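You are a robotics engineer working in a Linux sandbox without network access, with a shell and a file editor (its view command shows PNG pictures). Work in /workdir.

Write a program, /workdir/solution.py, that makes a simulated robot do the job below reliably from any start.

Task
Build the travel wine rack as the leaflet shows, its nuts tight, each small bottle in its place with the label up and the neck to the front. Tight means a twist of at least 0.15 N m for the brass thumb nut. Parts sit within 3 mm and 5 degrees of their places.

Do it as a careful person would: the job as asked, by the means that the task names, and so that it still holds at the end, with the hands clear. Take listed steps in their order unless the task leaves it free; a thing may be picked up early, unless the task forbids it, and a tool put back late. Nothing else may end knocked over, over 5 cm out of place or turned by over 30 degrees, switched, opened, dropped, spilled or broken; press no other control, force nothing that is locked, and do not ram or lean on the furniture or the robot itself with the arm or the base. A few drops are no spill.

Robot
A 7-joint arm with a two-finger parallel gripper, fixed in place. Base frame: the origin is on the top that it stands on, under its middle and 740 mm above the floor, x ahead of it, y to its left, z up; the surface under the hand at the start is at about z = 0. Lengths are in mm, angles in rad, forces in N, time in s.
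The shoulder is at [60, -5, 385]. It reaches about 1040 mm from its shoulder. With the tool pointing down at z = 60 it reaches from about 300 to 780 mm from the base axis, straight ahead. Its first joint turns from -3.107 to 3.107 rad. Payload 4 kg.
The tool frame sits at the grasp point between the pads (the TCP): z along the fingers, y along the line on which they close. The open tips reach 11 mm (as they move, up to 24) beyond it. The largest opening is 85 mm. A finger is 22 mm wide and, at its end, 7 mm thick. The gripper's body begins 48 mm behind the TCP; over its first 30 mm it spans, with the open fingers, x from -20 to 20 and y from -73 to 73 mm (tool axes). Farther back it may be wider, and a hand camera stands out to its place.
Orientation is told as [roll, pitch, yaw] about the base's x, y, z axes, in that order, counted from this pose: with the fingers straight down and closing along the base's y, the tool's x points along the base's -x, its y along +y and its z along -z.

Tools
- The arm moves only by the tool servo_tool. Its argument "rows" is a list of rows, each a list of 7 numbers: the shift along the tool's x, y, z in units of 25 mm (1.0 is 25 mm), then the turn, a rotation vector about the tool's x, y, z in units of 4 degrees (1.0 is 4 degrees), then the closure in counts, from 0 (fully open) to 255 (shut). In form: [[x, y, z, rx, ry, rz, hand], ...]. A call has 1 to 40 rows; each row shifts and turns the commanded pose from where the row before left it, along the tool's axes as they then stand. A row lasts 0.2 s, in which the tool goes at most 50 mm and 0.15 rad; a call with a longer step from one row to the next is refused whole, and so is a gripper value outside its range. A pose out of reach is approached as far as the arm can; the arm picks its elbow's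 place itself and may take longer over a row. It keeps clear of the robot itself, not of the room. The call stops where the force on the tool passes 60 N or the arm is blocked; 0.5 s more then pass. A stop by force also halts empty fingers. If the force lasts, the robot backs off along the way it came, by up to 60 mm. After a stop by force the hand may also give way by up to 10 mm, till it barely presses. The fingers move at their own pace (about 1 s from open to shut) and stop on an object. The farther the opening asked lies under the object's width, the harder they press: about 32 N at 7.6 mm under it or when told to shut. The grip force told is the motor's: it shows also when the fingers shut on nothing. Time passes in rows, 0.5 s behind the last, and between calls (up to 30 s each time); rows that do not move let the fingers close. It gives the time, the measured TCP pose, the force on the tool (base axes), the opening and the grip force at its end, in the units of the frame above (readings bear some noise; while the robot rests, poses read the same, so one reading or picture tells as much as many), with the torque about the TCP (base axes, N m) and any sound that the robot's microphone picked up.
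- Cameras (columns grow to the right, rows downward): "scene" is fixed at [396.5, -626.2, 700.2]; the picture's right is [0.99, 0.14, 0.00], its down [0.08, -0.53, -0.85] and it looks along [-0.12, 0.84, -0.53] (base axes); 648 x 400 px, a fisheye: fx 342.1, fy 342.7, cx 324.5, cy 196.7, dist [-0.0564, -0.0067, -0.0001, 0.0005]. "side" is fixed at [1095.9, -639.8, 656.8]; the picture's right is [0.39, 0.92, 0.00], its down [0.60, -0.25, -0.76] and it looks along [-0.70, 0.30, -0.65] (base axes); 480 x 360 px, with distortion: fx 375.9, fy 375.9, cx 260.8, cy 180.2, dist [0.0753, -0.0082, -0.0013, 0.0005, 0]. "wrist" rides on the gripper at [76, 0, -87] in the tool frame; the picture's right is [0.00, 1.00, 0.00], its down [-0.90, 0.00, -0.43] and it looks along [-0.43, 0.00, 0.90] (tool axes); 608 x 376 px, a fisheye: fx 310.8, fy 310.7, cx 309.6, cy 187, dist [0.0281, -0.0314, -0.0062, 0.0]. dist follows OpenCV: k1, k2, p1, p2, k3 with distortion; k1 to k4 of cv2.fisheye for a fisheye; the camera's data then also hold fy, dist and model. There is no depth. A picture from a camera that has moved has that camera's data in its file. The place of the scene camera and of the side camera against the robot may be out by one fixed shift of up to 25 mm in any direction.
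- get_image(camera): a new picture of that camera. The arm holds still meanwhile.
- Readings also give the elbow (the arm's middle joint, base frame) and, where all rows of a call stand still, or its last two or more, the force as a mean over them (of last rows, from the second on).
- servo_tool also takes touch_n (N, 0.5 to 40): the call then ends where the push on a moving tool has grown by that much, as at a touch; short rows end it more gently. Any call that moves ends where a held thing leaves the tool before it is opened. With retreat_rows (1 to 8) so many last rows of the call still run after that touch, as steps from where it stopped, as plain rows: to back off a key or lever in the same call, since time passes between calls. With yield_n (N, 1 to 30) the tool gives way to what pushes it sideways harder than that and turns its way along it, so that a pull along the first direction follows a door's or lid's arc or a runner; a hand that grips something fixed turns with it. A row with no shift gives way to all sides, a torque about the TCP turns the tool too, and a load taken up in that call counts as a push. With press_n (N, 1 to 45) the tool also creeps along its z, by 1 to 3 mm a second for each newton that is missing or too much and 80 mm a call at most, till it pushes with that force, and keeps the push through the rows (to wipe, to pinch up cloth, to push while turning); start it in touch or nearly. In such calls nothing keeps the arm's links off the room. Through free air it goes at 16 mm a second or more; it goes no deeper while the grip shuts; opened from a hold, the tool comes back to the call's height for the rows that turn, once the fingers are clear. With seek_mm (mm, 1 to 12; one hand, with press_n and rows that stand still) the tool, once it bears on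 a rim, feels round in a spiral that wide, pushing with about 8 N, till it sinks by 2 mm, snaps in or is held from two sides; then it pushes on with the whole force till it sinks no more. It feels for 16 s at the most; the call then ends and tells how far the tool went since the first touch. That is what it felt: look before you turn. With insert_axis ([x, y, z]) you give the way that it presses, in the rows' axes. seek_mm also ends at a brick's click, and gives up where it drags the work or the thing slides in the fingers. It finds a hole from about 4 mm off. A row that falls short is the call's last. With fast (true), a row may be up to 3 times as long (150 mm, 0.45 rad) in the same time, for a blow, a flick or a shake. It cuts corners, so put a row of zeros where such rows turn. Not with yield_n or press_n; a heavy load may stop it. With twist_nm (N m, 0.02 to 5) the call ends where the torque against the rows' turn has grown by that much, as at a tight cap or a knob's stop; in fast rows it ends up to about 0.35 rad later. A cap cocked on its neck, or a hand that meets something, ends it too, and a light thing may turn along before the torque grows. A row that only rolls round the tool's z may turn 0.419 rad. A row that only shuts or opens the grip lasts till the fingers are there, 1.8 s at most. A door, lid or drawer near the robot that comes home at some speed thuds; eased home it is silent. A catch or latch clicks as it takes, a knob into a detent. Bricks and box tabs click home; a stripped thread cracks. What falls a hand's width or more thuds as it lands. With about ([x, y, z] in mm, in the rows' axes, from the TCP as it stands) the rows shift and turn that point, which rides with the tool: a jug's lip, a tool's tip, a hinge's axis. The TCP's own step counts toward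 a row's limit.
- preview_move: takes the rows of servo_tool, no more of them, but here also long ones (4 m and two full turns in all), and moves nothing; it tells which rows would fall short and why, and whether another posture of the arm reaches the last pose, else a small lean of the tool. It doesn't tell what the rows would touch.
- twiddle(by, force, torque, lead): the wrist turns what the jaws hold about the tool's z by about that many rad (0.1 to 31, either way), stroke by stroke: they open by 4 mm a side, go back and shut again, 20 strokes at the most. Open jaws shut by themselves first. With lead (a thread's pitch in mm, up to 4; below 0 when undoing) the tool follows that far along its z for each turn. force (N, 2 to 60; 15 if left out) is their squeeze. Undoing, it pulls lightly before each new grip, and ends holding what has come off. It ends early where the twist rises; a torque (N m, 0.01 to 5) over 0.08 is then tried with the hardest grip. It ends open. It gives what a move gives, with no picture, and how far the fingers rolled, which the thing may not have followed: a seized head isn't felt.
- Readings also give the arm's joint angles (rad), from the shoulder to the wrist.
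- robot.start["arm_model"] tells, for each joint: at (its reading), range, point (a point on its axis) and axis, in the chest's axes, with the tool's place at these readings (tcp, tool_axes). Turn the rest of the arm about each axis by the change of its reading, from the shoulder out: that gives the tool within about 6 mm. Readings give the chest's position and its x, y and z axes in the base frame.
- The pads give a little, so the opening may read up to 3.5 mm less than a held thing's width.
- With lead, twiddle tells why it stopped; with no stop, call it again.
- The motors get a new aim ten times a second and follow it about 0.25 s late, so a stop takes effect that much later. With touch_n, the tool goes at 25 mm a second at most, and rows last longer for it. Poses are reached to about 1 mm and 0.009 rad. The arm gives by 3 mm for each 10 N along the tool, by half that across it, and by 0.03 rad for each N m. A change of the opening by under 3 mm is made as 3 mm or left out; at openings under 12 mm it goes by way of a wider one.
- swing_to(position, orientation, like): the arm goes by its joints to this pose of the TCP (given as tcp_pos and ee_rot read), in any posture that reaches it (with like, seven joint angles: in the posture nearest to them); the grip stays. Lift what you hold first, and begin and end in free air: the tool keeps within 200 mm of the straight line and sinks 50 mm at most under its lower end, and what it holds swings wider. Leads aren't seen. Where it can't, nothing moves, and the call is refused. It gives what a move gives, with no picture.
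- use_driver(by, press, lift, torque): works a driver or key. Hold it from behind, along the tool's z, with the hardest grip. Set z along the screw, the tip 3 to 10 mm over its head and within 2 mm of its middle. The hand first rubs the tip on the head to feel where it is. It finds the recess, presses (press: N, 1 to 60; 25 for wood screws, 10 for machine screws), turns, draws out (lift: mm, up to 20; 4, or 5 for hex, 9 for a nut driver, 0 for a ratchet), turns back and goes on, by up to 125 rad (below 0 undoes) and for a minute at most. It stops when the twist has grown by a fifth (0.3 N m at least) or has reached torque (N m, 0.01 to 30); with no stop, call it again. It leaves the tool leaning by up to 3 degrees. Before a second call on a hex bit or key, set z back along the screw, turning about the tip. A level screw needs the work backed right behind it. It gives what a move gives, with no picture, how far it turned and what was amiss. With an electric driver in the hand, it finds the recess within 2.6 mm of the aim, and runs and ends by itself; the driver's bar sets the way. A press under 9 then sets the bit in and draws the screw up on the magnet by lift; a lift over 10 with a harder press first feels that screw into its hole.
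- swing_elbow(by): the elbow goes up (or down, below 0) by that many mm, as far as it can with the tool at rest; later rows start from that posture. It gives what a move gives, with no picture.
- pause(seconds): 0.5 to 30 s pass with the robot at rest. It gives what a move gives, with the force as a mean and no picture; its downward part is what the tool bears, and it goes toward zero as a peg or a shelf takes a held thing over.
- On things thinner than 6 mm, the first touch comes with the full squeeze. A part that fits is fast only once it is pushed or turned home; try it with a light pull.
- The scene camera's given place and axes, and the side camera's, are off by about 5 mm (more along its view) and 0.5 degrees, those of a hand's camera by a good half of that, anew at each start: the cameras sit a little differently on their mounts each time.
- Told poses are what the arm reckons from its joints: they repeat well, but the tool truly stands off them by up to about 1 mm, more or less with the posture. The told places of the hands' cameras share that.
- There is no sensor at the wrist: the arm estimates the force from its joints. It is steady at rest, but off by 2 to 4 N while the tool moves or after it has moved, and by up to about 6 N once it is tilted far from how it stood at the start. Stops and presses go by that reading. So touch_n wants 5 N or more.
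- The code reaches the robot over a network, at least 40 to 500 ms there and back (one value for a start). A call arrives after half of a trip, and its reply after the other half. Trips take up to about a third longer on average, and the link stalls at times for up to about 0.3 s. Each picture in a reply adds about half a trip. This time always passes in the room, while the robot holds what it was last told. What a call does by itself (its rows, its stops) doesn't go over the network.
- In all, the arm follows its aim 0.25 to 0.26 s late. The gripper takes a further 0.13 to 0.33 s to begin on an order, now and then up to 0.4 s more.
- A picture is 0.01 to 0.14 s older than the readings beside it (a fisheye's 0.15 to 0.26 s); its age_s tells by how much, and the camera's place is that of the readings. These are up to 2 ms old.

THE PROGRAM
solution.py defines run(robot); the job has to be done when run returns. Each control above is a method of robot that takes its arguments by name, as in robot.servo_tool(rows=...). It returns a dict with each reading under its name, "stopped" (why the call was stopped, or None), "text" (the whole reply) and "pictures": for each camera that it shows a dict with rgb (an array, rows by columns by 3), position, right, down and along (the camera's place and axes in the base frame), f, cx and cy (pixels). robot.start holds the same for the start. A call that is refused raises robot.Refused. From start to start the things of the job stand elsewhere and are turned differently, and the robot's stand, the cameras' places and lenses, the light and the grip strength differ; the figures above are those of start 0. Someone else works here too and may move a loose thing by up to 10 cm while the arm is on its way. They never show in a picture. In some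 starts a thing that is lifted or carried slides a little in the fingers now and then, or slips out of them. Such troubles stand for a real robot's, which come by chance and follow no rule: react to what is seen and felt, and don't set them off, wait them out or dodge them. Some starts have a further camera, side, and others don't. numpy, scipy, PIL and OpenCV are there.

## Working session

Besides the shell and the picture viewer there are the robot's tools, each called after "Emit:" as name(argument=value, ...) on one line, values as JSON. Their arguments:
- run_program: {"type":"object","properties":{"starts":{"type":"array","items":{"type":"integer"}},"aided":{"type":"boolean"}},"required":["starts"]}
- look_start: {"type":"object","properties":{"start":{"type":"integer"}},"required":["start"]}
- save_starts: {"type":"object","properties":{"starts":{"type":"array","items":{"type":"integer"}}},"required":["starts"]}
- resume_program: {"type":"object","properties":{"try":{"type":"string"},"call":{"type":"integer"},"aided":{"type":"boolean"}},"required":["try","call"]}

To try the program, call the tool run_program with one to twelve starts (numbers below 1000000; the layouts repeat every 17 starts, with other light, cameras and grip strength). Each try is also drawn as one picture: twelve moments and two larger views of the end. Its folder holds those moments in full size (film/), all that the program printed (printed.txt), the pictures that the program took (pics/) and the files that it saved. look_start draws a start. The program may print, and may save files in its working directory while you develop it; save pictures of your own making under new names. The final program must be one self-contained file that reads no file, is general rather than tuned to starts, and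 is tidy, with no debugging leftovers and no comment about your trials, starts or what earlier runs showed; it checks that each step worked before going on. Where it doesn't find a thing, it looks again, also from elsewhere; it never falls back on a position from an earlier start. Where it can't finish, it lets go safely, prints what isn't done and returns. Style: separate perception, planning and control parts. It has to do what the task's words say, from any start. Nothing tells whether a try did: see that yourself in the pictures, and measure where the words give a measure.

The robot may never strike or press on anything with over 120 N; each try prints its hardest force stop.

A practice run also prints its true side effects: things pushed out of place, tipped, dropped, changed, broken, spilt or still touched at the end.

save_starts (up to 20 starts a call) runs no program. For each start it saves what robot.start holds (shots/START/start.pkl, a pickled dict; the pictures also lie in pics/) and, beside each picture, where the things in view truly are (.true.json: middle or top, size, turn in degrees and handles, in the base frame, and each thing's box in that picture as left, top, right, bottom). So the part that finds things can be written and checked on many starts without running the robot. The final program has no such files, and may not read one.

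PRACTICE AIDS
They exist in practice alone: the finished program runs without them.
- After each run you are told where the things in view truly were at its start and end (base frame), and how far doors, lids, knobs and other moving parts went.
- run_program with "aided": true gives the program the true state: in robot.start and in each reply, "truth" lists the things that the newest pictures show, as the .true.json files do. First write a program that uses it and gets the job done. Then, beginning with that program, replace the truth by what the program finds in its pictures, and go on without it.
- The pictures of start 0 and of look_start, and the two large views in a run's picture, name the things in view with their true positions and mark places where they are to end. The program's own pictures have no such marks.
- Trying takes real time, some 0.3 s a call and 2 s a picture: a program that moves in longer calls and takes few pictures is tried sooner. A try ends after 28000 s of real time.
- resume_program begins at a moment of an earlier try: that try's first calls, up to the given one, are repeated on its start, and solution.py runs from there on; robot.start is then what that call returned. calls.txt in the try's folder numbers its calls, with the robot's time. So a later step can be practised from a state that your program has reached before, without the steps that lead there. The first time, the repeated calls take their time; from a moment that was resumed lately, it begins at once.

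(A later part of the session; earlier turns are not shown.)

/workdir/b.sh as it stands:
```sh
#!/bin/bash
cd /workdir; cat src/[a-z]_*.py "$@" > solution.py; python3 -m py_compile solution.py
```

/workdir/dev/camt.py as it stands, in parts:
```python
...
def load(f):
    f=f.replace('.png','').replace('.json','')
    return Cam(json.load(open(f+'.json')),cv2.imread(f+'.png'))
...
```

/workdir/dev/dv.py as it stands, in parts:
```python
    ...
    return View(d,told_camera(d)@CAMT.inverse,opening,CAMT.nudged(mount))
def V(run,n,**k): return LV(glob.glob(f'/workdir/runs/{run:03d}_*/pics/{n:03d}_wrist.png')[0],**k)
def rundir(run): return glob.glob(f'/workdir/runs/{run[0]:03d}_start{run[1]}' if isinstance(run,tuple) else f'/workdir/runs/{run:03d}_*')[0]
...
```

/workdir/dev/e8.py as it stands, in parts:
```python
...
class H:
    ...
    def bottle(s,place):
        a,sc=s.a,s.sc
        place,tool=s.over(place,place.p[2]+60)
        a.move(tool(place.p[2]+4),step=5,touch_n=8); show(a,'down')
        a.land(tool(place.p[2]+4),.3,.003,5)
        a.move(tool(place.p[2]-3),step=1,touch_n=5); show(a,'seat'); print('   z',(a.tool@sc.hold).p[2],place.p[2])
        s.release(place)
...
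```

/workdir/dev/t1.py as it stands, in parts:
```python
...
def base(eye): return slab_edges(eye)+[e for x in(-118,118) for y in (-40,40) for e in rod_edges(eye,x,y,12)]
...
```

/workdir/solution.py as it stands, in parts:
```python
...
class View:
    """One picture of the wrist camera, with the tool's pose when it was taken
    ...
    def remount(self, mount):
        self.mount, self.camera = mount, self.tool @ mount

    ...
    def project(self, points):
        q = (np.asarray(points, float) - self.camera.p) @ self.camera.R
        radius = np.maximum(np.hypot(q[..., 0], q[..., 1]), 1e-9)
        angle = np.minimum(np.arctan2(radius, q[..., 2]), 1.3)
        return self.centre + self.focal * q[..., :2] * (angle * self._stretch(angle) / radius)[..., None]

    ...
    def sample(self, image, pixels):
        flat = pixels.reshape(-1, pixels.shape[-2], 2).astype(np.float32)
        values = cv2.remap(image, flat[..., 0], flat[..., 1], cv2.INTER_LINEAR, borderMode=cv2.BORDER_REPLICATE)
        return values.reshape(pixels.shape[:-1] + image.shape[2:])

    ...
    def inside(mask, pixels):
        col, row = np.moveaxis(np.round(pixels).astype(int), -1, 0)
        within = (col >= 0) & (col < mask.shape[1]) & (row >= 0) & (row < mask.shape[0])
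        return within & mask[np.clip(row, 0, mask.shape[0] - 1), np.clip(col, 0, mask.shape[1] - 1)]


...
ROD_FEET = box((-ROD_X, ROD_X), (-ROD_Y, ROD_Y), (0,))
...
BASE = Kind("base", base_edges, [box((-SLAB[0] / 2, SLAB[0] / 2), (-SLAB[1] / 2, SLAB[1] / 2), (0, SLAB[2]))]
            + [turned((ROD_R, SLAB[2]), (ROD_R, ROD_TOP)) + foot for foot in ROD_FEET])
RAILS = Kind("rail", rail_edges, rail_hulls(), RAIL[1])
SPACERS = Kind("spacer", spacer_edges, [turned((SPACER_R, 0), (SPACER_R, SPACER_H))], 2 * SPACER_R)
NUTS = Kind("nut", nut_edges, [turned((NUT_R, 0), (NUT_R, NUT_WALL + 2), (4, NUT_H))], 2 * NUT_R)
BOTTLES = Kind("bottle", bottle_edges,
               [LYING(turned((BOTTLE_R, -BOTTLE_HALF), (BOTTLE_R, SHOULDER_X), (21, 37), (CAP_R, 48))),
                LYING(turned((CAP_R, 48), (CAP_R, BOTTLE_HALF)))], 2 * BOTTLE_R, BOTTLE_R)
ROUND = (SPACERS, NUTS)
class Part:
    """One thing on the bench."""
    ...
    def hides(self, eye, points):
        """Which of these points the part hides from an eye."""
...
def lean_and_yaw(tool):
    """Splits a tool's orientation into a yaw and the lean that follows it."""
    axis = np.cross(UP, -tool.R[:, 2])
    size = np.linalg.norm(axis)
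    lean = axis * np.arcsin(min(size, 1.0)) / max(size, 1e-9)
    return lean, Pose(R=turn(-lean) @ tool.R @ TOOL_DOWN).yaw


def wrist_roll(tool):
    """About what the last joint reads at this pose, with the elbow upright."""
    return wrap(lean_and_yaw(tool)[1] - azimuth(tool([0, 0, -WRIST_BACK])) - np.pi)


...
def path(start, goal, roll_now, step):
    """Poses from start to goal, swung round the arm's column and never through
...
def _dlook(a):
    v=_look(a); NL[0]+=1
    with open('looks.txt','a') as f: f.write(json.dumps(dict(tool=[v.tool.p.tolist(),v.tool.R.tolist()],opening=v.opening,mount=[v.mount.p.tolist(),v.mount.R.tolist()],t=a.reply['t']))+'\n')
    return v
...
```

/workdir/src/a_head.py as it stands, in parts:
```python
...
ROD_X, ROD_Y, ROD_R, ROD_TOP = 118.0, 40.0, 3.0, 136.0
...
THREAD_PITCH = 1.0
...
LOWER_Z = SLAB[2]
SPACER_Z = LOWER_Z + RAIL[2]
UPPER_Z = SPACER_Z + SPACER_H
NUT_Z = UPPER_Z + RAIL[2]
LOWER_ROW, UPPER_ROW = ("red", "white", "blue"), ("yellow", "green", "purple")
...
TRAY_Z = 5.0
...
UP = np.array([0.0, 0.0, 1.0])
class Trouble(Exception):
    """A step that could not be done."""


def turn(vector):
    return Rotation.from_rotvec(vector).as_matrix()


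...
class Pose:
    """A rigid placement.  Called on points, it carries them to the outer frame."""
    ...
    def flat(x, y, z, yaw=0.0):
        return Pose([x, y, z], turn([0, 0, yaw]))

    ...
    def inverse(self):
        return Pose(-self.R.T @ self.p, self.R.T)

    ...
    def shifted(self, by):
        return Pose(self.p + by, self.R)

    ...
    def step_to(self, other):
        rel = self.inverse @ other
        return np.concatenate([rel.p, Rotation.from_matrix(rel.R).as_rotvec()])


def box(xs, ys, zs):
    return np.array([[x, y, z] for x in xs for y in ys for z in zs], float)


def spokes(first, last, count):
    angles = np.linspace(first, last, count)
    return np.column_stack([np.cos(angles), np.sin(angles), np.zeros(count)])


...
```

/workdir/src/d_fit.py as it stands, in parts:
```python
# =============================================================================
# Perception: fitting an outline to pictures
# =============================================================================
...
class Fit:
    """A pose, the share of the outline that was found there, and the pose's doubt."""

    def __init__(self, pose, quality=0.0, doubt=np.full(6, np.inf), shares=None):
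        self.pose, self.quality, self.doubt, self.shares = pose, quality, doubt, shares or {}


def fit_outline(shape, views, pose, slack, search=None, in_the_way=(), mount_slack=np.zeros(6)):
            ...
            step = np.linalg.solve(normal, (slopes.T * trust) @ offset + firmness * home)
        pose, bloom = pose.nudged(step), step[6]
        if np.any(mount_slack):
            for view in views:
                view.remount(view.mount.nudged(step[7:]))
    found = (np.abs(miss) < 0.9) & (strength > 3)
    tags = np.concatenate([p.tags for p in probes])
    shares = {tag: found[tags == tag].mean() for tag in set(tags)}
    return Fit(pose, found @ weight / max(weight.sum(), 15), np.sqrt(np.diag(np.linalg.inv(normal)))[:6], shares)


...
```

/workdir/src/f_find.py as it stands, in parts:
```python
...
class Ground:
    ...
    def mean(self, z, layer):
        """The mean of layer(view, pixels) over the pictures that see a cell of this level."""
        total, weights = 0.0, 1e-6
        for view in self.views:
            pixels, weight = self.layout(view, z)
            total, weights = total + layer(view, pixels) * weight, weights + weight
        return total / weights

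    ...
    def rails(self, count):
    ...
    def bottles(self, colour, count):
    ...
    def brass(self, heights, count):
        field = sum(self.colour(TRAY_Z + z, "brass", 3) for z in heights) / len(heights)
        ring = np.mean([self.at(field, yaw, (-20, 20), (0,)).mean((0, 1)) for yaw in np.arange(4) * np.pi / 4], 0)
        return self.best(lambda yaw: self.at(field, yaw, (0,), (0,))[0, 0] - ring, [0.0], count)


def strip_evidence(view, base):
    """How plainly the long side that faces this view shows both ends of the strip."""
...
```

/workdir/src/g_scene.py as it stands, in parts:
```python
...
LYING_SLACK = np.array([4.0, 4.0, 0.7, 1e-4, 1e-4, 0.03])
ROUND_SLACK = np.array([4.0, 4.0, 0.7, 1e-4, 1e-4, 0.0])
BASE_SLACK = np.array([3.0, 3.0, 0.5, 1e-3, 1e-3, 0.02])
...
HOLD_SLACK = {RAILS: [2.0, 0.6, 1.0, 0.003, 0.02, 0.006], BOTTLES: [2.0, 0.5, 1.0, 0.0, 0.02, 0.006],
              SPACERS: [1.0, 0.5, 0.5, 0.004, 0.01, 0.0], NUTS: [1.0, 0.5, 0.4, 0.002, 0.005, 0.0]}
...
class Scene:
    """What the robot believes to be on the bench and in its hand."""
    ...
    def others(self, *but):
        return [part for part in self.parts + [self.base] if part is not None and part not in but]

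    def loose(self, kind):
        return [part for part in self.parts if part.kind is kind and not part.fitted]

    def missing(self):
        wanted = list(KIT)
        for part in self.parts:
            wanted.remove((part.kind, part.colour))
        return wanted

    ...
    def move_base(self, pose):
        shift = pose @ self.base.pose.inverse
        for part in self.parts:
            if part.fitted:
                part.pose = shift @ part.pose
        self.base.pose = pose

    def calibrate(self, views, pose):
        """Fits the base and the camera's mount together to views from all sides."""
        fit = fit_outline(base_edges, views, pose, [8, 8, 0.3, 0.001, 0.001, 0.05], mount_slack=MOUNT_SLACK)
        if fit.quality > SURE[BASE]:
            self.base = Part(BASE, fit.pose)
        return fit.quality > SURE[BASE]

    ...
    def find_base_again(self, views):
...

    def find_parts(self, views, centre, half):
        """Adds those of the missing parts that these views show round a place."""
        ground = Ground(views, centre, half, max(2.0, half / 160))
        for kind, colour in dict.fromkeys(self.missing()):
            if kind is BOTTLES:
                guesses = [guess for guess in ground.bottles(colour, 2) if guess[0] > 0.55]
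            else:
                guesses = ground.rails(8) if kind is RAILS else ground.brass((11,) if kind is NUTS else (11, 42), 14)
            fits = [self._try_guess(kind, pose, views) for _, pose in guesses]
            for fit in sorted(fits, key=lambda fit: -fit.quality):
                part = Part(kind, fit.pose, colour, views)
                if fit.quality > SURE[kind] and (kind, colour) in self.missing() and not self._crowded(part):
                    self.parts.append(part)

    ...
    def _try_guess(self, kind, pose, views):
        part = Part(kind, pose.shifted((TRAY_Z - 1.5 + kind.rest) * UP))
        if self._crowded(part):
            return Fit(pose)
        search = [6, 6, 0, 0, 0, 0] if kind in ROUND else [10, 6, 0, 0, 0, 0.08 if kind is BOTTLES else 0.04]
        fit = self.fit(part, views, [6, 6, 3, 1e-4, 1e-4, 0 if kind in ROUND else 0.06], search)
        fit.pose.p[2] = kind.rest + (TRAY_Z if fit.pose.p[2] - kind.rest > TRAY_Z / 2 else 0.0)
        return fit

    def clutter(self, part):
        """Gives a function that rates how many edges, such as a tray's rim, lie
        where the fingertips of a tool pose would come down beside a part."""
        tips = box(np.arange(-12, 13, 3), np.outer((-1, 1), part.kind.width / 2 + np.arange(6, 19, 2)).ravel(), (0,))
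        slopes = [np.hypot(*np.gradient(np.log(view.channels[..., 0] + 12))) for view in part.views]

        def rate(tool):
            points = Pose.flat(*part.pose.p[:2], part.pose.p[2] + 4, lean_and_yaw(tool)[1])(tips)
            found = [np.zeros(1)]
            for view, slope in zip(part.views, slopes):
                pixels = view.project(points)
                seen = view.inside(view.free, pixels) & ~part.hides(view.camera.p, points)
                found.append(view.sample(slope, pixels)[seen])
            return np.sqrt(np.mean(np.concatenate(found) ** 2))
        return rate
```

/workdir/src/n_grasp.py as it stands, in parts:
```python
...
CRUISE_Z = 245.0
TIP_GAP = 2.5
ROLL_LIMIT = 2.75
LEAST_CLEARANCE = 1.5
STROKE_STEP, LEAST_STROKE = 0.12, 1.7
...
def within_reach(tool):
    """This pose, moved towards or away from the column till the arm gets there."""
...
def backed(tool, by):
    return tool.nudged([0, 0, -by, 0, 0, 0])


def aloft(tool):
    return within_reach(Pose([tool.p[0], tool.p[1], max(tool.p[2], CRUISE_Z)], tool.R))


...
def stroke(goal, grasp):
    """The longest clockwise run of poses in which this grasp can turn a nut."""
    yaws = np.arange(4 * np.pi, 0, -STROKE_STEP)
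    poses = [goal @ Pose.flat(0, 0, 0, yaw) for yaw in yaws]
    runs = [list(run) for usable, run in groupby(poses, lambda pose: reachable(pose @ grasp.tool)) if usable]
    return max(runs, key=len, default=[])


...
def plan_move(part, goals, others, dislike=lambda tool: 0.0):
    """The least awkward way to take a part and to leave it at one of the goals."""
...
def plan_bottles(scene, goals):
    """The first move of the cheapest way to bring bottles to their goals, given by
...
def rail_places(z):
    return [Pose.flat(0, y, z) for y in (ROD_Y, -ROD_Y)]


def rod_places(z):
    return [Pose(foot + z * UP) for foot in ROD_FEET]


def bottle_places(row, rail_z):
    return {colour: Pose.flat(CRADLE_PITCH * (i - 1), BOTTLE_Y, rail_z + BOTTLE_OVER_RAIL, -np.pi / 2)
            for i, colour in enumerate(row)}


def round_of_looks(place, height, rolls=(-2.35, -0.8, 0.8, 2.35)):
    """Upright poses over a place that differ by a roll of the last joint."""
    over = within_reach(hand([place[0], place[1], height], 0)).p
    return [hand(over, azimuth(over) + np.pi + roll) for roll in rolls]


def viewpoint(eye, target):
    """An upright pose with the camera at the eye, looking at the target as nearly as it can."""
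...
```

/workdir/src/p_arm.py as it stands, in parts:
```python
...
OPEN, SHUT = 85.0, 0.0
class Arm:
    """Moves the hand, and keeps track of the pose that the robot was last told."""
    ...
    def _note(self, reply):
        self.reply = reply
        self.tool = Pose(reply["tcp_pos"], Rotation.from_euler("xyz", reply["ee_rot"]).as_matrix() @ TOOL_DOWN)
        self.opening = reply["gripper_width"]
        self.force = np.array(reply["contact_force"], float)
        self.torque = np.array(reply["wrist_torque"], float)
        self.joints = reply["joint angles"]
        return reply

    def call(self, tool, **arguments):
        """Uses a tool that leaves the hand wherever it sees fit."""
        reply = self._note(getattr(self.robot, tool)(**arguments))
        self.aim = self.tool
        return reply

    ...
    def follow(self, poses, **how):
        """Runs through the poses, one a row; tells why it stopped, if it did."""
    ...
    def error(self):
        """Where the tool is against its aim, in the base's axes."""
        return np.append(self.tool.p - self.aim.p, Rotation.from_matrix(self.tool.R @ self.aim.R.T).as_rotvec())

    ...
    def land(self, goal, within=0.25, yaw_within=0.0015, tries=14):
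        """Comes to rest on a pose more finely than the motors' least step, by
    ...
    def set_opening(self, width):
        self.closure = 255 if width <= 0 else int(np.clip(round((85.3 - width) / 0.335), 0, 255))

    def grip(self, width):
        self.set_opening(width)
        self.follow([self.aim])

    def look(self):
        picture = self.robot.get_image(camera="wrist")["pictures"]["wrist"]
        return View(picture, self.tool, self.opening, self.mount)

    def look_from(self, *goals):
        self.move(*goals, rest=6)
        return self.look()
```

```bash
cd /workdir; python3 - <<'E'
s=open('src/g_scene.py').read()
s=s.replace('''    def find_parts(self, views, centre, half):''','''    def find_parts(self, views, centre, half, kinds=(BOTTLES, RAILS, SPACERS, NUTS)):''')
a=s.index("            if kind is BOTTLES:\n                guesses"); b=s.index("            for fit in sorted(fits")
s=s[:a]+'''            if kind not in kinds:
                continue
            if kind is BOTTLES:
                guesses = ground.bottles(colour, 2)
            else:
                guesses = ground.rails(8) if kind is RAILS else ground.brass((11,) if kind is NUTS else (11, 42), 14)
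            fits = [self._try_guess(kind, pose, views) for score, pose in guesses if score > 0.4]
'''+s[b:]
s=s.replace('''        fit.pose.p[2] = kind.rest + (TRAY_Z if fit.pose.p[2] - kind.rest > TRAY_Z / 2 else 0.0)
        return fit
''','''        fit.pose.p[2] = kind.rest + (TRAY_Z if fit.pose.p[2] - kind.rest > TRAY_Z / 2 else 0.0)
        return fit if fit.views > 1 or kind not in ROUND else Fit(pose)
''')
a=s.index("    def clutter(")
s=s[:a].rstrip()+'''


def clutter(part):
    """Gives a function that rates a tool pose by the edges, such as a tray's rim,
    that lie where its fingertips would come down beside a round part."""
    tips = box(np.arange(-12, 13, 3), np.outer((-1, 1), part.kind.width / 2 + np.arange(6, 19, 2)).ravel(), (0,))
    yaws = np.arange(12) * np.pi / 12
    found = [[1e-4] for _ in yaws]
    for view in part.views if part.kind is NUTS else ():
        slope = np.hypot(*np.gradient(np.log(view.channels[..., 0] + 12)))
        for yaw, values in zip(yaws, found):
            points = Pose.flat(*(part.pose.p + 4 * UP), yaw)(tips)
            pixels = view.project(points)
            values.extend(view.sample(slope, pixels)[view.inside(view.free, pixels) & ~part.hides(view.camera.p, points)])
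    levels = np.array([np.sqrt(np.mean(np.square(values))) for values in found])
    return lambda tool: 0.5 * np.interp(lean_and_yaw(tool)[1], yaws, levels / levels.min() - 1, period=np.pi)
'''
open('src/g_scene.py','w').write(s)
s=open('src/d_fit.py').read()
s=s.replace('''    """A pose, the share of the outline that was found there, and the pose's doubt."""

    def __init__(self, pose, quality=0.0, doubt=np.full(6, np.inf), shares=None):
        self.pose, self.quality, self.doubt, self.shares = pose, quality, doubt, shares or {}
''','''    """A pose, the share of the outline that was found there, and in how many views."""

    def __init__(self, pose, quality=0.0, views=0, doubt=np.full(6, np.inf), shares=None):
        self.pose, self.quality, self.views, self.doubt, self.shares = pose, quality, views, doubt, shares or {}
''').replace("max(weight.sum(), 15), np.sqrt","max(weight.sum(), 15), len(probes), np.sqrt")
open('src/d_fit.py','w').write(s)
s=open('src/a_head.py').read()
s=s.replace('''    """A step that could not be done."""
''','''    """A step that could not be done."""


class Mishap(Trouble):
    """Something went wrong that another try may put right."""
''')
open('src/a_head.py','w').write(s)
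s=open('src/p_arm.py').read()
a=s.index('\n    def look_from')
s=s[:a]
open('src/p_arm.py','w').write(s)
s=open('src/n_grasp.py').read()
s=s.replace("ROLL_LIMIT = 2.75","ROLL_LIMIT = 2.8")
s+='''

def clusters(parts, radius=200.0):
    """The middles of the groups in which these parts lie."""
    points, middles = np.array([part.pose.p for part in parts]).reshape(-1, 3), []
    while len(points):
        near = np.linalg.norm(points - points[0], axis=1) < radius
        near |= np.linalg.norm(points - points[near].mean(0), axis=1) < radius
        middles.append(points[near].mean(0))
        points = points[~near]
    return middles
'''
open('src/n_grasp.py','w').write(s)
E
cat > src/q_survey.py <<'E'


# =============================================================================
# Control: moving about and looking round
# =============================================================================
HIGH_Z, NEAR_Z, CLOSE_Z = 330.0, 255.0, 182.0
AHEAD = np.array([450.0, 0.0, 0.0])


class Surveyor:
    """Takes the hand about in free air and fills the scene from what it sees."""

    def __init__(self, arm, scene):
        self.arm, self.scene = arm, scene

    def go(self, *goals, **how):
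        """A move that nothing should stop."""
        stopped = self.arm.move(*goals, **how)
        if stopped:
            raise Mishap(stopped)

    def cruise(self, goal):
        """Goes up, across, and down to a pose, and rests there."""
        height = max(CRUISE_Z, goal.p[2], self.arm.aim.p[2])
        self.go(aloft(self.arm.aim, height), aloft(goal, height))
        if abs(self.arm.joints[2]) > 0.5:
            self.arm.call("swing_elbow", by=300)
        self.go(goal, rest=6)

    def look_from(self, *goals):
        self.go(*goals, rest=6)
        return self.arm.look()

    def look_round(self, place, height, rolls=(-2.35, -0.8, 0.8, 2.35)):
        poses = round_of_looks(place, height, rolls)[::-1 if self.arm.joints[6] > 0 else 1]
        self.cruise(poses[0])
        return [self.arm.look()] + [self.look_from(pose) for pose in poses[1:]]

    def find_base(self):
        """Finds the base, learns on it how the camera sits, and finds its front."""
        arm, scene = self.arm, self.scene
        here = arm.tool.p
        for place in (here, (here + AHEAD) / 2, AHEAD, AHEAD + [0, -np.sign(here[1]) * 250, 0]):
            views = self.look_round(place, max(here[2], HIGH_Z))
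            if scene.find_base(views, place):
                break
        else:
            raise Trouble("the base was not found")
        arm.mount = views[0].mount
        for _ in range(3):
            overview = self.look_round(scene.base.pose.p, HIGH_Z)
            if not scene.find_base(overview, scene.base.pose.p):
                continue
            views = self.look_round(scene.base.pose.p, CLOSE_Z, (-2.4, -1.2, 0.0, 1.2, 2.4))
            for x in (-90, 90):
                views.append(self.look_from(*round_of_looks(scene.base.pose([x, 0, 0]), CLOSE_Z, (x / 60,))))
            if scene.calibrate(views, scene.base.pose) and scene.calibrate(views, scene.base.pose):
                arm.mount = views[0].mount
                for view in overview:
                    view.remount(arm.mount)
                self.find_front()
                return overview
        raise Trouble("the base was not seen clearly")

    def find_front(self):
        scene = self.scene
        for x, y in ((0, 178), (50, 190), (-50, 165)):
            evidence = []
            for side in (-1, 1):
                self.cruise(viewpoint(scene.base.pose([x, side * y, 300]), scene.base.pose([x, 0, 0])))
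                view = self.arm.look()
                self.sight_base(view)
                evidence.append(np.nan_to_num(strip_evidence(view, scene.base.pose)))
            if max(evidence) > max(0.13, 2 * min(evidence)):
                scene.base.pose = scene.base.pose @ Pose.flat(0, 0, 0, np.pi * np.argmax(evidence))
                return
        raise Trouble("the brass strip was not found")

    def sight_base(self, view):
        """Refits the base to a view; if it is not there, looks round for it."""
        scene = self.scene
        fit = scene.fit(scene.base, [view], BASE_SLACK, [4, 4, 0, 0, 0, 0.015])
        if fit.quality > IN_SIGHT:
            scene.move_base(fit.pose)
            return True
        for height in (HIGH_Z, NEAR_Z):
            if scene.find_base_again(self.look_round(scene.base.pose.p, height)):
                return False
        raise Trouble("the base was lost from sight")

    def find_kit(self, overview):
        scene = self.scene
        scene.find_parts(overview, scene.base.pose.p, 540, (BOTTLES, RAILS))
        places, scene.parts = clusters(scene.parts), []
        self.search(places)
        scene.beds = [bottle.pose for bottle in scene.loose(BOTTLES)]

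    def search(self, places):
        """Looks round at these places, and then elsewhere, till no part is missing."""
        scene = self.scene
        for place in places:
            if scene.missing():
                scene.find_parts(self.look_round(place, NEAR_Z), place, 240)
        known = sorted(scene.others(), key=lambda part: np.linalg.norm(part.pose.p - places[0]) if places else 0)
        for place in clusters(known, 110):
            if scene.missing():
                scene.find_parts(self.look_round(place, HIGH_Z - 30, (-2.7, -1.6, -0.5, 0.5, 1.6, 2.7)), place, 320)
E
cat > src/r_handle.py <<'E'


# =============================================================================
# Control: taking, threading, laying down and screwing
# =============================================================================
IN_SIGHT = 0.5
NUT_ON_TIP = ROD_TOP - 3.2
TIGHT = 0.25
RAIL_TRIES = [(0, 0, 0), (0, 0, 0), (0, 0.7, 0), (0, -0.7, 0), (0, 0, 0.006), (0, 0, -0.006), (1.5, 0, 0), (-1.5, 0, 0),
              (0, 1.4, 0), (0, -1.4, 0)]
ROUND_TRIES = [(0, 0, 0), *0.9 * spokes(0, 5 / 3 * np.pi, 6), *1.8 * spokes(0.5, 0.5 + 7 / 4 * np.pi, 8)]


class Handler(Surveyor):
    """Moves one part at a time, watching and feeling how it goes."""

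    def __init__(self, arm, scene):
        super().__init__(arm, scene)
        self.move = self.seen_hold = None

    def holding(self):
        return self.scene.held is not None and abs(self.arm.opening - self.scene.held.kind.width) < 3.6

    def feel(self, goal, step, touch_n):
        """Moves gently; tells whether something was touched."""
        stopped = self.arm.move(goal, step=step, touch_n=touch_n)
        if stopped and "force" not in stopped:
            raise Mishap(stopped)
        return bool(stopped)

    def sight(self, part, view, within):
        """Refits a loose part to a view; if it is not there, forgets it."""
        yaw = 0 if part.kind in ROUND else 0.004 * within
        fit = self.scene.fit(part, [view], ROUND_SLACK if part.kind in ROUND else LYING_SLACK, [within, within, 0, 0, 0, yaw])
        if fit.quality < IN_SIGHT:
            self.scene.parts.remove(part)
            raise Mishap(f"the {part} is not where it was")
        part.pose = fit.pose

    def take(self, move):
        arm, scene, part, grasp = self.arm, self.scene, move.part, move.grasp
        self.move, part.pose = move, move.start
        arm.set_opening(grasp.opening)
        self.cruise(within_reach(backed(part.pose @ grasp.tool, 130)))
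        self.sight(part, arm.look(), 7)
        self.sight(part, self.look_from(backed(part.pose @ grasp.tool, 45)), 3)
        if self.feel(part.pose @ grasp.tool, 5, 7):
            self.go(backed(arm.aim, 45), step=12)
            raise Mishap(f"the fingers met something beside the {part}")
        for _ in range(3):
            arm.land(part.pose @ grasp.tool, 0.3, 0.003, 5)
            self.sight(part, arm.look(), 2)
            if np.abs(arm.tool.step_to(part.pose @ grasp.tool)[:2]).max() < 1.3:
                break
        move.start, scene.held, scene.hold = part.pose, part, arm.tool.inverse @ part.pose
        arm.grip(SHUT)
        if not self.holding():
            raise Mishap(f"the fingers did not close on the {part}")
        self.seen_hold = None
        self.sight_hold(self.look_from(arm.aim.shifted(40 * UP)))

    def sight_hold(self, view):
        """Refits the held part in the hand; gives how it has shifted."""
        scene, part = self.scene, self.scene.held
        fit = scene.fit(part, [view], HOLD_SLACK[part.kind], [3, 1, 3, 0, 0, 0])
        if not self.holding() or fit.quality < IN_SIGHT:
            raise Mishap(f"the {part} has slipped")
        seen, before = view.tool.inverse @ fit.pose, scene.hold
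        if part.kind not in ROUND:
            scene.hold = seen
        elif self.seen_hold is None:
            self.seen_hold = seen
        elif np.linalg.norm(seen.p - self.seen_hold.p) > 1.5:
            scene.hold, self.seen_hold = seen @ self.seen_hold.inverse @ before, seen
        return before.step_to(scene.hold)

    def carrying(self, place, z):
        """The tool pose that has the held part at this height over a place on the rack."""
        return self.scene.base.pose @ Pose([place.p[0], place.p[1], z], place.R) @ self.scene.hold.inverse

    def held_z(self):
        return self.arm.tool(self.scene.hold.p)[2]

    def hover(self, place, z):
        """Brings the held part over a place on the rack, and looks at both."""
        for _ in range(3):
            if np.linalg.norm((self.carrying(place, z).p - self.arm.aim.p)[:2]) > 10:
                self.cruise(self.carrying(place, z))
            else:
                self.go(self.carrying(place, z), step=12, rest=6)
            view = self.arm.look()
            self.sight_hold(view)
            if self.sight_base(view):
                return
        raise Mishap("the base is not seen clearly from over it")

    def find_rods(self, place):
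        """Gets the held part's holes over the rods' tips."""
        arm, kind = self.arm, self.scene.held.kind
        for x, y, yaw in RAIL_TRIES if kind is RAILS else ROUND_TRIES:
            self.hover(place, ROD_TOP + 28)
            aim = place @ Pose.flat(x, y, 0, yaw)
            self.go(self.carrying(aim, ROD_TOP + 12))
            if not self.feel(self.carrying(aim, ROD_TOP + 4), 4, 7):
                arm.land(self.carrying(aim, ROD_TOP + 4), tries=6)
                self.feel(self.carrying(aim, ROD_TOP - 8), 3, 6)
            depth = ROD_TOP - self.held_z()
            if kind is RAILS and depth > 4:
                depth -= ROD_X * abs(self.sight_hold(self.look_from(arm.aim))[4])
            if depth > (2 if kind is NUTS else 5):
                return aim
        raise Mishap(f"the {kind.name} does not go onto the rods")

    def thread(self, place):
        """Slides the held rail or spacer down the rods to its place."""
        aim = self.find_rods(place)
        if not self.feel(self.carrying(aim, place.p[2] + 5), 5, 14):
            self.feel(self.carrying(aim, place.p[2] - 4), 2, 6)
        if self.held_z() > place.p[2] + 12:
            self.go(self.carrying(aim, ROD_TOP + 28), step=8)
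            raise Mishap(f"the {self.scene.held} sticks on the rods")
        self.let_go(self.scene.base.pose @ place, True)

    def lay_down(self, goal, fitted):
        """Sets the held part down from just above its goal."""
        def tool(over):
            return goal.shifted(over * UP) @ self.scene.hold.inverse
        if not self.feel(tool(4), 5, 9):
            self.arm.land(tool(4), 0.3, 0.003, 5)
            self.feel(tool(-4), 1, 5)
        if self.held_z() > goal.p[2] + 6:
            raise Mishap(f"the {self.scene.held} met something on its way down")
        self.let_go(goal, fitted)

    def cradle(self, place):
        self.hover(place, place.p[2] + 60)
        self.lay_down(self.scene.base.pose @ place, True)

    def park(self, goal):
        self.cruise(goal.shifted(60 * UP) @ self.scene.hold.inverse)
        self.sight_hold(self.arm.look())
        self.lay_down(goal, False)

    def let_go(self, pose, fitted):
        part = self.scene.held
        self.arm.grip(self.move.grasp.opening)
        part.pose, part.fitted, self.scene.held = pose, fitted, None
        self.go(backed(self.arm.aim, 30), step=10)

    def screw(self, place):
        """Sets the held nut on its rod and turns it, stroke by stroke, till it is tight."""
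        arm, scene, grasp = self.arm, self.scene, self.move.grasp
        run = [scene.base.pose.inverse @ pose for pose in stroke(scene.base.pose @ place, grasp)]
        self.find_rods(run[0])
        top, turned = self.held_z() - 0.5, 0.0

        def turning(pose, angle):
            return self.carrying(pose, max(top - THREAD_PITCH * angle / (2 * np.pi), NUT_Z))
        while turned < 60:
            stopped = arm.follow([turning(pose, turned + STROKE_STEP * i) for i, pose in enumerate(run)], twist_nm=TIGHT)
            turned += STROKE_STEP * (len(run) - 1)
            if stopped:
                break
            arm.grip(grasp.opening)
            arm.follow([turning(pose, turned) for pose in run[::-1]])
            arm.land(turning(run[0], turned), 0.4, 0.02, 3)
            arm.grip(SHUT)
        self.let_go(scene.base.pose @ place, True)
E
cat > src/s_job.py <<'E'


# =============================================================================
# The job
# =============================================================================
TRIES = 6


class Builder:
    """Follows the leaflet, step by step."""

    def __init__(self, robot):
        self.arm, self.scene = Arm(robot), Scene()
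        self.hands = Handler(self.arm, self.scene)
        self.steps = [("two lower rails", RAILS, rail_places(LOWER_Z)),
                      ("the lower bottles", BOTTLES, bottle_places(LOWER_ROW, LOWER_Z)),
                      ("four spacers", SPACERS, rod_places(SPACER_Z)),
                      ("two upper rails", RAILS, rail_places(UPPER_Z)),
                      ("four nuts", NUTS, rod_places(NUT_Z)),
                      ("the upper bottles", BOTTLES, bottle_places(UPPER_ROW, UPPER_Z))]

    def survey(self):
        self.hands.find_kit(self.hands.find_base())

    def build(self):
        while self.steps:
            _, kind, places = self.steps[0]
            mishaps = 0
            while self.open_places(places):
                try:
                    self.advance(kind, self.open_places(places))
                except Mishap as mishap:
                    print("mishap:", mishap)
                    mishaps += 1
                    if mishaps > TRIES:
                        raise
                    self.recover()
            self.steps.pop(0)
        self.hands.cruise(round_of_looks(self.scene.base.pose.p, HIGH_Z, (0.0,))[0])

    def open_places(self, places):
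        fitted = [part.pose.p for part in self.scene.parts if part.fitted]
        return {name: place for name, place in places.items()
                if all(np.linalg.norm(self.scene.base.pose(place.p) - point) > 10 for point in fitted)}

    def plan(self, kind, places):
        scene = self.scene
        goals = {name: scene.base.pose @ place for name, place in places.items()}
        if kind is BOTTLES:
            return plan_bottles(scene, goals)
        goal = next(iter(goals.values()))
        moves = [plan_move(part, [goal], scene.others(part), clutter(part)) for part in scene.loose(kind)]
        return min(filter(None, moves), key=lambda move: move.cost, default=None)

    def advance(self, kind, places):
        """Makes one move towards filling these places."""
        move = self.plan(kind, places)
        if move is None:
            raise Trouble(f"no {kind.name} can be brought to its place")
        place = self.scene.base.pose.inverse @ move.goal
        self.hands.take(move)
        if kind is NUTS:
            self.hands.screw(place)
        elif kind is not BOTTLES:
            self.hands.thread(place)
        elif place.p[2] > SPACER_Z:
            self.hands.cradle(place)
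        else:
            self.hands.park(move.goal)

    def recover(self):
        raise Trouble("no recovery")


def run(robot):
    builder = Builder(robot)
    try:
        builder.survey()
        builder.build()
    except (Trouble, robot.Refused) as trouble:
        print(f"Stopped: {trouble}. Not done: {', '.join(step[0] for step in builder.steps)}.")
E
python3 - <<'E'
s=open('/workdir/src/n_grasp.py').read()
s=s.replace('''def aloft(tool):
    return within_reach(Pose([tool.p[0], tool.p[1], max(tool.p[2], CRUISE_Z)], tool.R))''','''def aloft(tool, height):
    return within_reach(Pose([tool.p[0], tool.p[1], height], tool.R))''')
s=s.replace("return [Pose.flat(0, y, z) for y in (ROD_Y, -ROD_Y)]",'return {"back": Pose.flat(0, ROD_Y, z), "front": Pose.flat(0, -ROD_Y, z)}')
s=s.replace("return [Pose(foot + z * UP) for foot in ROD_FEET]",'return {number: Pose(foot + z * UP) for number, foot in enumerate(ROD_FEET)}')
open('/workdir/src/n_grasp.py','w').write(s)
E
cat > dev/dbg.py <<'E'


import json, pickle, os, sys, copy, glob
np.set_printoptions(precision=2,suppress=True,linewidth=200)
def ps(p): return np.concatenate([p.p,np.degrees(Rotation.from_matrix(p.R).as_euler('xyz'))])
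def fm(a,n=1): return '['+' '.join('%.*f'%(n,x) for x in a)+']'
NL=[0]; NC=[0]; LOG=open('log.txt','w',buffering=1)
def log(*a): print(*a,file=LOG)
_look=Arm.look
def _dlook(a):
    v=_look(a); NL[0]+=1; NC[0]+=1
    with open('looks.txt','a') as f: f.write(json.dumps(dict(tool=[v.tool.p.tolist(),v.tool.R.tolist()],opening=v.opening,mount=[v.mount.p.tolist(),v.mount.R.tolist()],t=a.reply['t']))+'\n')
    return v
Arm.look=_dlook
def show(a,tag=''):
    l=a.reply; log('   ',tag,'c%d t%.0f'%(NC[0],l['t']),fm(l['tcp_pos']),'e',fm(a.error()*[1,1,1,57.3,57.3,57.3]),'F',fm(l['contact_force']),'T',fm(l['wrist_torque'],2),'w',l['gripper_width'],'J',fm(np.array(a.joints)[[2,6]],2),'%.2f'%wrist_roll(a.tool),(l.get('stopped') or '')[:110])
_note=Arm._note
def _dnote(a,r):
    NC[0]+=1; x=_note(a,r); t=r.get('text','')
    for w in ('thud','click','crack','heard','sound'):
        if w in t: log('    SOUND c%d'%NC[0],t[max(0,t.index(w)-60):t.index(w)+80].replace('\n',' ')); break
    return x
Arm._note=_dnote; NC[0]=-1
_follow=Arm.follow
def _dfollow(a,poses,**how):
    r=_follow(a,poses,**how)
    if r or how or np.abs(a.error()[:3]).max()>25: show(a,'>'+','.join('%s'%k[:2] for k in how))
    return r
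Arm.follow=_dfollow
def wrapm(cls,name,before=None,after=None):
    f=getattr(cls,name)
    def g(s,*a,**k):
        if before: before(s,*a,**k)
        r=f(s,*a,**k)
        if after: after(s,r,*a,**k)
        return r
    setattr(cls,name,g)
wrapm(Arm,'grip',after=lambda a,r,w:show(a,'grip%d'%w))
wrapm(Arm,'land',after=lambda a,r,*x,**k:show(a,'land%d'%r))
wrapm(Arm,'call',after=lambda a,r,t,**k:show(a,t))
_fit=Scene.fit
def _dfit(s,part,views,slack,search=None):
    f=_fit(s,part,views,slack,search)
    if len(views)==1 or f.quality>.6: log('  L%d'%(NL[0]-1),'HELD' if part is s.held else '',part,fm(ps(part.pose.inverse@f.pose)),'q%.2f'%f.quality,' '.join('%s%.1f'%(k,v) for k,v in sorted(f.shares.items())))
    return f
Scene.fit=_dfit
wrapm(Scene,'calibrate',after=lambda s,r,v,p:log('calib',r,fm(v[0].mount.p),fm(ps(s.base.pose)) if s.base else ''))
wrapm(Scene,'find_parts',after=lambda s,r,v,c,*x:log('find',fm(c),'missing',[(k.name,c) for k,c in s.missing()]))
wrapm(Handler,'take',before=lambda s,m:log('== TAKE',m.part,fm(ps(m.start)),'to',fm(ps(s.scene.base.pose.inverse@m.goal)),'pitch,roll',fm(np.degrees(np.arcsin(m.grasp.tool.R[2,:2]))),'c%d'%NC[0]))
wrapm(Handler,'feel',after=lambda s,r,*a:s.scene.held and log('      z %.1f'%s.held_z()))
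KINDS={k.name:k for k in (BASE,RAILS,SPACERS,NUTS,BOTTLES)}
def _dump(b,*a):
    sc=b.scene; P=lambda p:(p.p,p.R); a=b.arm
    pickle.dump(dict(base=P(sc.base.pose),parts=[(p.kind.name,P(p.pose),p.colour,p.fitted,[(v.rgb,P(v.tool),v.opening) for v in p.views] if p.kind is NUTS and not p.fitted else []) for p in sc.parts],beds=[P(p) for p in sc.beds],mount=P(a.mount),aim=P(a.aim),closure=a.closure,steps=len(b.steps),pic={k:v for k,v in PIC.items() if k!='rgb'}),open('ck%04d.pkl'%NC[0],'wb'))
wrapm(Builder,'advance',before=_dump)
PIC={}
_run=run
def run(robot):
    ck=open('/workdir/dev/resume').read().strip() if os.path.exists('/workdir/dev/resume') else ''
    if not ck: PIC.update(robot.start['pictures']['wrist']); return _run(robot)
    d=pickle.load(open('/workdir/runs/'+ck,'rb')); NC[0]=int(ck[-8:-4])-1; PIC.update(d['pic'])
    robot.start['pictures']={'wrist':d['pic']}
    def survey(b):
        sc,a=b.scene,b.arm; sc.base=Part(BASE,Pose(*d['base'])); sc.beds=[Pose(*p) for p in d['beds']]; a.mount=Pose(*d['mount']); a.aim=Pose(*d['aim']); a.closure=d['closure']
        for k,p,c,f,vs in d['parts']:
            sc.parts.append(Part(KINDS[k],Pose(*p),c,[View(dict(d['pic'],rgb=r),Pose(*t),o,a.mount) for r,t,o in vs])); sc.parts[-1].fitted=f
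        b.steps=b.steps[-d['steps']:]
    Builder.survey=survey
    _run(robot)
E
./b.sh dev/dbg.py; python3 -m pyflakes solution.py 2>/dev/null | head
```

```text
(no output)
```

Emit:
run_program(starts=[38,37])

```text
start 38: the program ran to its end; ended at 1069 s after 518 calls; force stops 0; side effects: tr knob is still touched; picture: runs/013_start38/film.png
truly, at the start (base frame, mm): marble rack base middle [353.0, 113.0, 68.0], turned 45.0 degrees; small green-labelled bottle middle [118.0, -278.0, 30.0], turned -132.0 degrees; small red-labelled bottle middle [165.0, -221.0, 30.0], turned 48.0 degrees; small blue-labelled bottle middle [218.0, -169.0, 30.0], turned -132.0 degrees; walnut rail middle [286.0, -294.0, 20.0], turned 48.0 degrees; brass spacer middle [209.0, -72.0, 31.0], turned 48.0 degrees; walnut rail middle [326.0, -331.0, 20.0], turned 48.0 degrees; brass spacer middle [246.0, -106.0, 31.0], turned 48.0 degrees; small white-labelled bottle middle [709.0, 328.0, 30.0], turned 45.0 degrees; small purple-labelled bottle middle [660.0, 272.0, 30.0], turned -135.0 degrees; small yellow-labelled bottle middle [604.0, 223.0, 30.0], turned 45.0 degrees; walnut rail middle [735.0, 157.0, 20.0], turned 45.0 degrees; brass spacer middle [510.0, 224.0, 31.0], turned 45.0 degrees; walnut rail middle [774.0, 119.0, 20.0], turned 45.0 degrees; brass spacer middle [545.0, 189.0, 31.0], turned 45.0 degrees; brass thumb nut middle [283.0, -139.0, 16.0], turned 48.0 degrees
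truly, at the end (base frame, mm): marble rack base middle [353.0, 113.0, 68.0], turned 45.0 degrees; small green-labelled bottle middle [118.0, -278.0, 30.0], turned -132.0 degrees; small red-labelled bottle middle [331.0, 39.0, 59.0], turned -135.0 degrees; small blue-labelled bottle middle [427.0, 135.0, 59.0], turned -135.0 degrees; walnut rail middle [324.0, 141.0, 113.0], turned -135.0 degrees; brass spacer middle [407.0, 225.0, 72.0], turned 106.0 degrees; walnut rail middle [381.0, 85.0, 31.0], turned -135.0 degrees; brass spacer middle [241.0, 58.0, 72.0], turned 105.0 degrees; small white-labelled bottle middle [380.0, 86.0, 59.0], turned -135.0 degrees; small purple-labelled bottle middle [660.0, 272.0, 30.0], turned -135.0 degrees; small yellow-labelled bottle middle [604.0, 223.0, 30.0], turned 45.0 degrees; walnut rail middle [324.0, 142.0, 31.0], turned 45.0 degrees; brass spacer middle [298.0, 2.0, 72.0], turned 49.0 degrees; walnut rail middle [380.0, 85.0, 113.0], turned 45.0 degrees; brass spacer middle [464.0, 169.0, 72.0], turned 57.0 degrees; brass thumb nut middle [283.0, -139.0, 16.0], turned 48.0 degrees
mishap: the nut does not go onto the rods
Stopped: no recovery. Not done: four nuts, the upper bottles.

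start 37: the program ran to its end; ended at 214 s after 100 calls; force stops 0; side effects: none; picture: runs/013_start37/film.png
truly, at the start (base frame, mm): marble rack base middle [462.0, -194.0, 68.0], turned 4.0 degrees; small green-labelled bottle middle [35.0, -290.0, 30.0], turned -175.0 degrees; small red-labelled bottle middle [108.0, -279.0, 30.0], turned 5.0 degrees; small blue-labelled bottle middle [182.0, -276.0, 30.0], turned -175.0 degrees; walnut rail middle [149.0, -415.0, 20.0], turned 5.0 degrees; brass spacer middle [241.0, -198.0, 31.0], turned 5.0 degrees; walnut rail middle [155.0, -468.0, 20.0], turned 5.0 degrees; brass spacer middle [246.0, -248.0, 31.0], turned 5.0 degrees; small white-labelled bottle middle [886.0, -265.0, 30.0], turned 0.0 degrees; small purple-labelled bottle middle [812.0, -269.0, 30.0], turned 180.0 degrees; small yellow-labelled bottle middle [738.0, -264.0, 30.0], turned 0.0 degrees; walnut rail middle [783.0, -403.0, 20.0], turned 0.0 degrees; brass spacer middle [672.0, -196.0, 31.0], turned 0.0 degrees; walnut rail middle [783.0, -457.0, 20.0], turned 0.0 degrees; brass spacer middle [672.0, -246.0, 31.0], turned 0.0 degrees; brass thumb nut middle [251.0, -297.0, 16.0], turned 5.0 degrees
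truly, at the end (base frame, mm): marble rack base middle [462.0, -194.0, 68.0], turned 4.0 degrees; small green-labelled bottle middle [35.0, -290.0, 30.0], turned -175.0 degrees; small red-labelled bottle middle [108.0, -279.0, 30.0], turned 5.0 degrees; small blue-labelled bottle middle [182.0, -276.0, 30.0], turned -175.0 degrees; walnut rail middle [160.0, -443.0, 20.0], turned 6.0 degrees; brass spacer middle [241.0, -198.0, 31.0], turned 5.0 degrees; walnut rail middle [458.0, -154.0, 31.0], turned 4.0 degrees; brass spacer middle [246.0, -248.0, 31.0], turned 5.0 degrees; small white-labelled bottle middle [886.0, -265.0, 30.0], turned 0.0 degrees; small purple-labelled bottle middle [812.0, -269.0, 30.0], turned 180.0 degrees; small yellow-labelled bottle middle [738.0, -264.0, 30.0], turned 0.0 degrees; walnut rail middle [783.0, -403.0, 20.0], turned 0.0 degrees; brass spacer middle [672.0, -196.0, 31.0], turned 0.0 degrees; walnut rail middle [783.0, -457.0, 20.0], turned 0.0 degrees; brass spacer middle [672.0, -246.0, 31.0], turned 0.0 degrees; brass thumb nut middle [251.0, -297.0, 16.0], turned 5.0 degrees
mishap: the rail is not where it was
Stopped: no recovery. Not done: two lower rails, the lower bottles, four spacers, two upper rails, four nuts, the upper bottles.
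```

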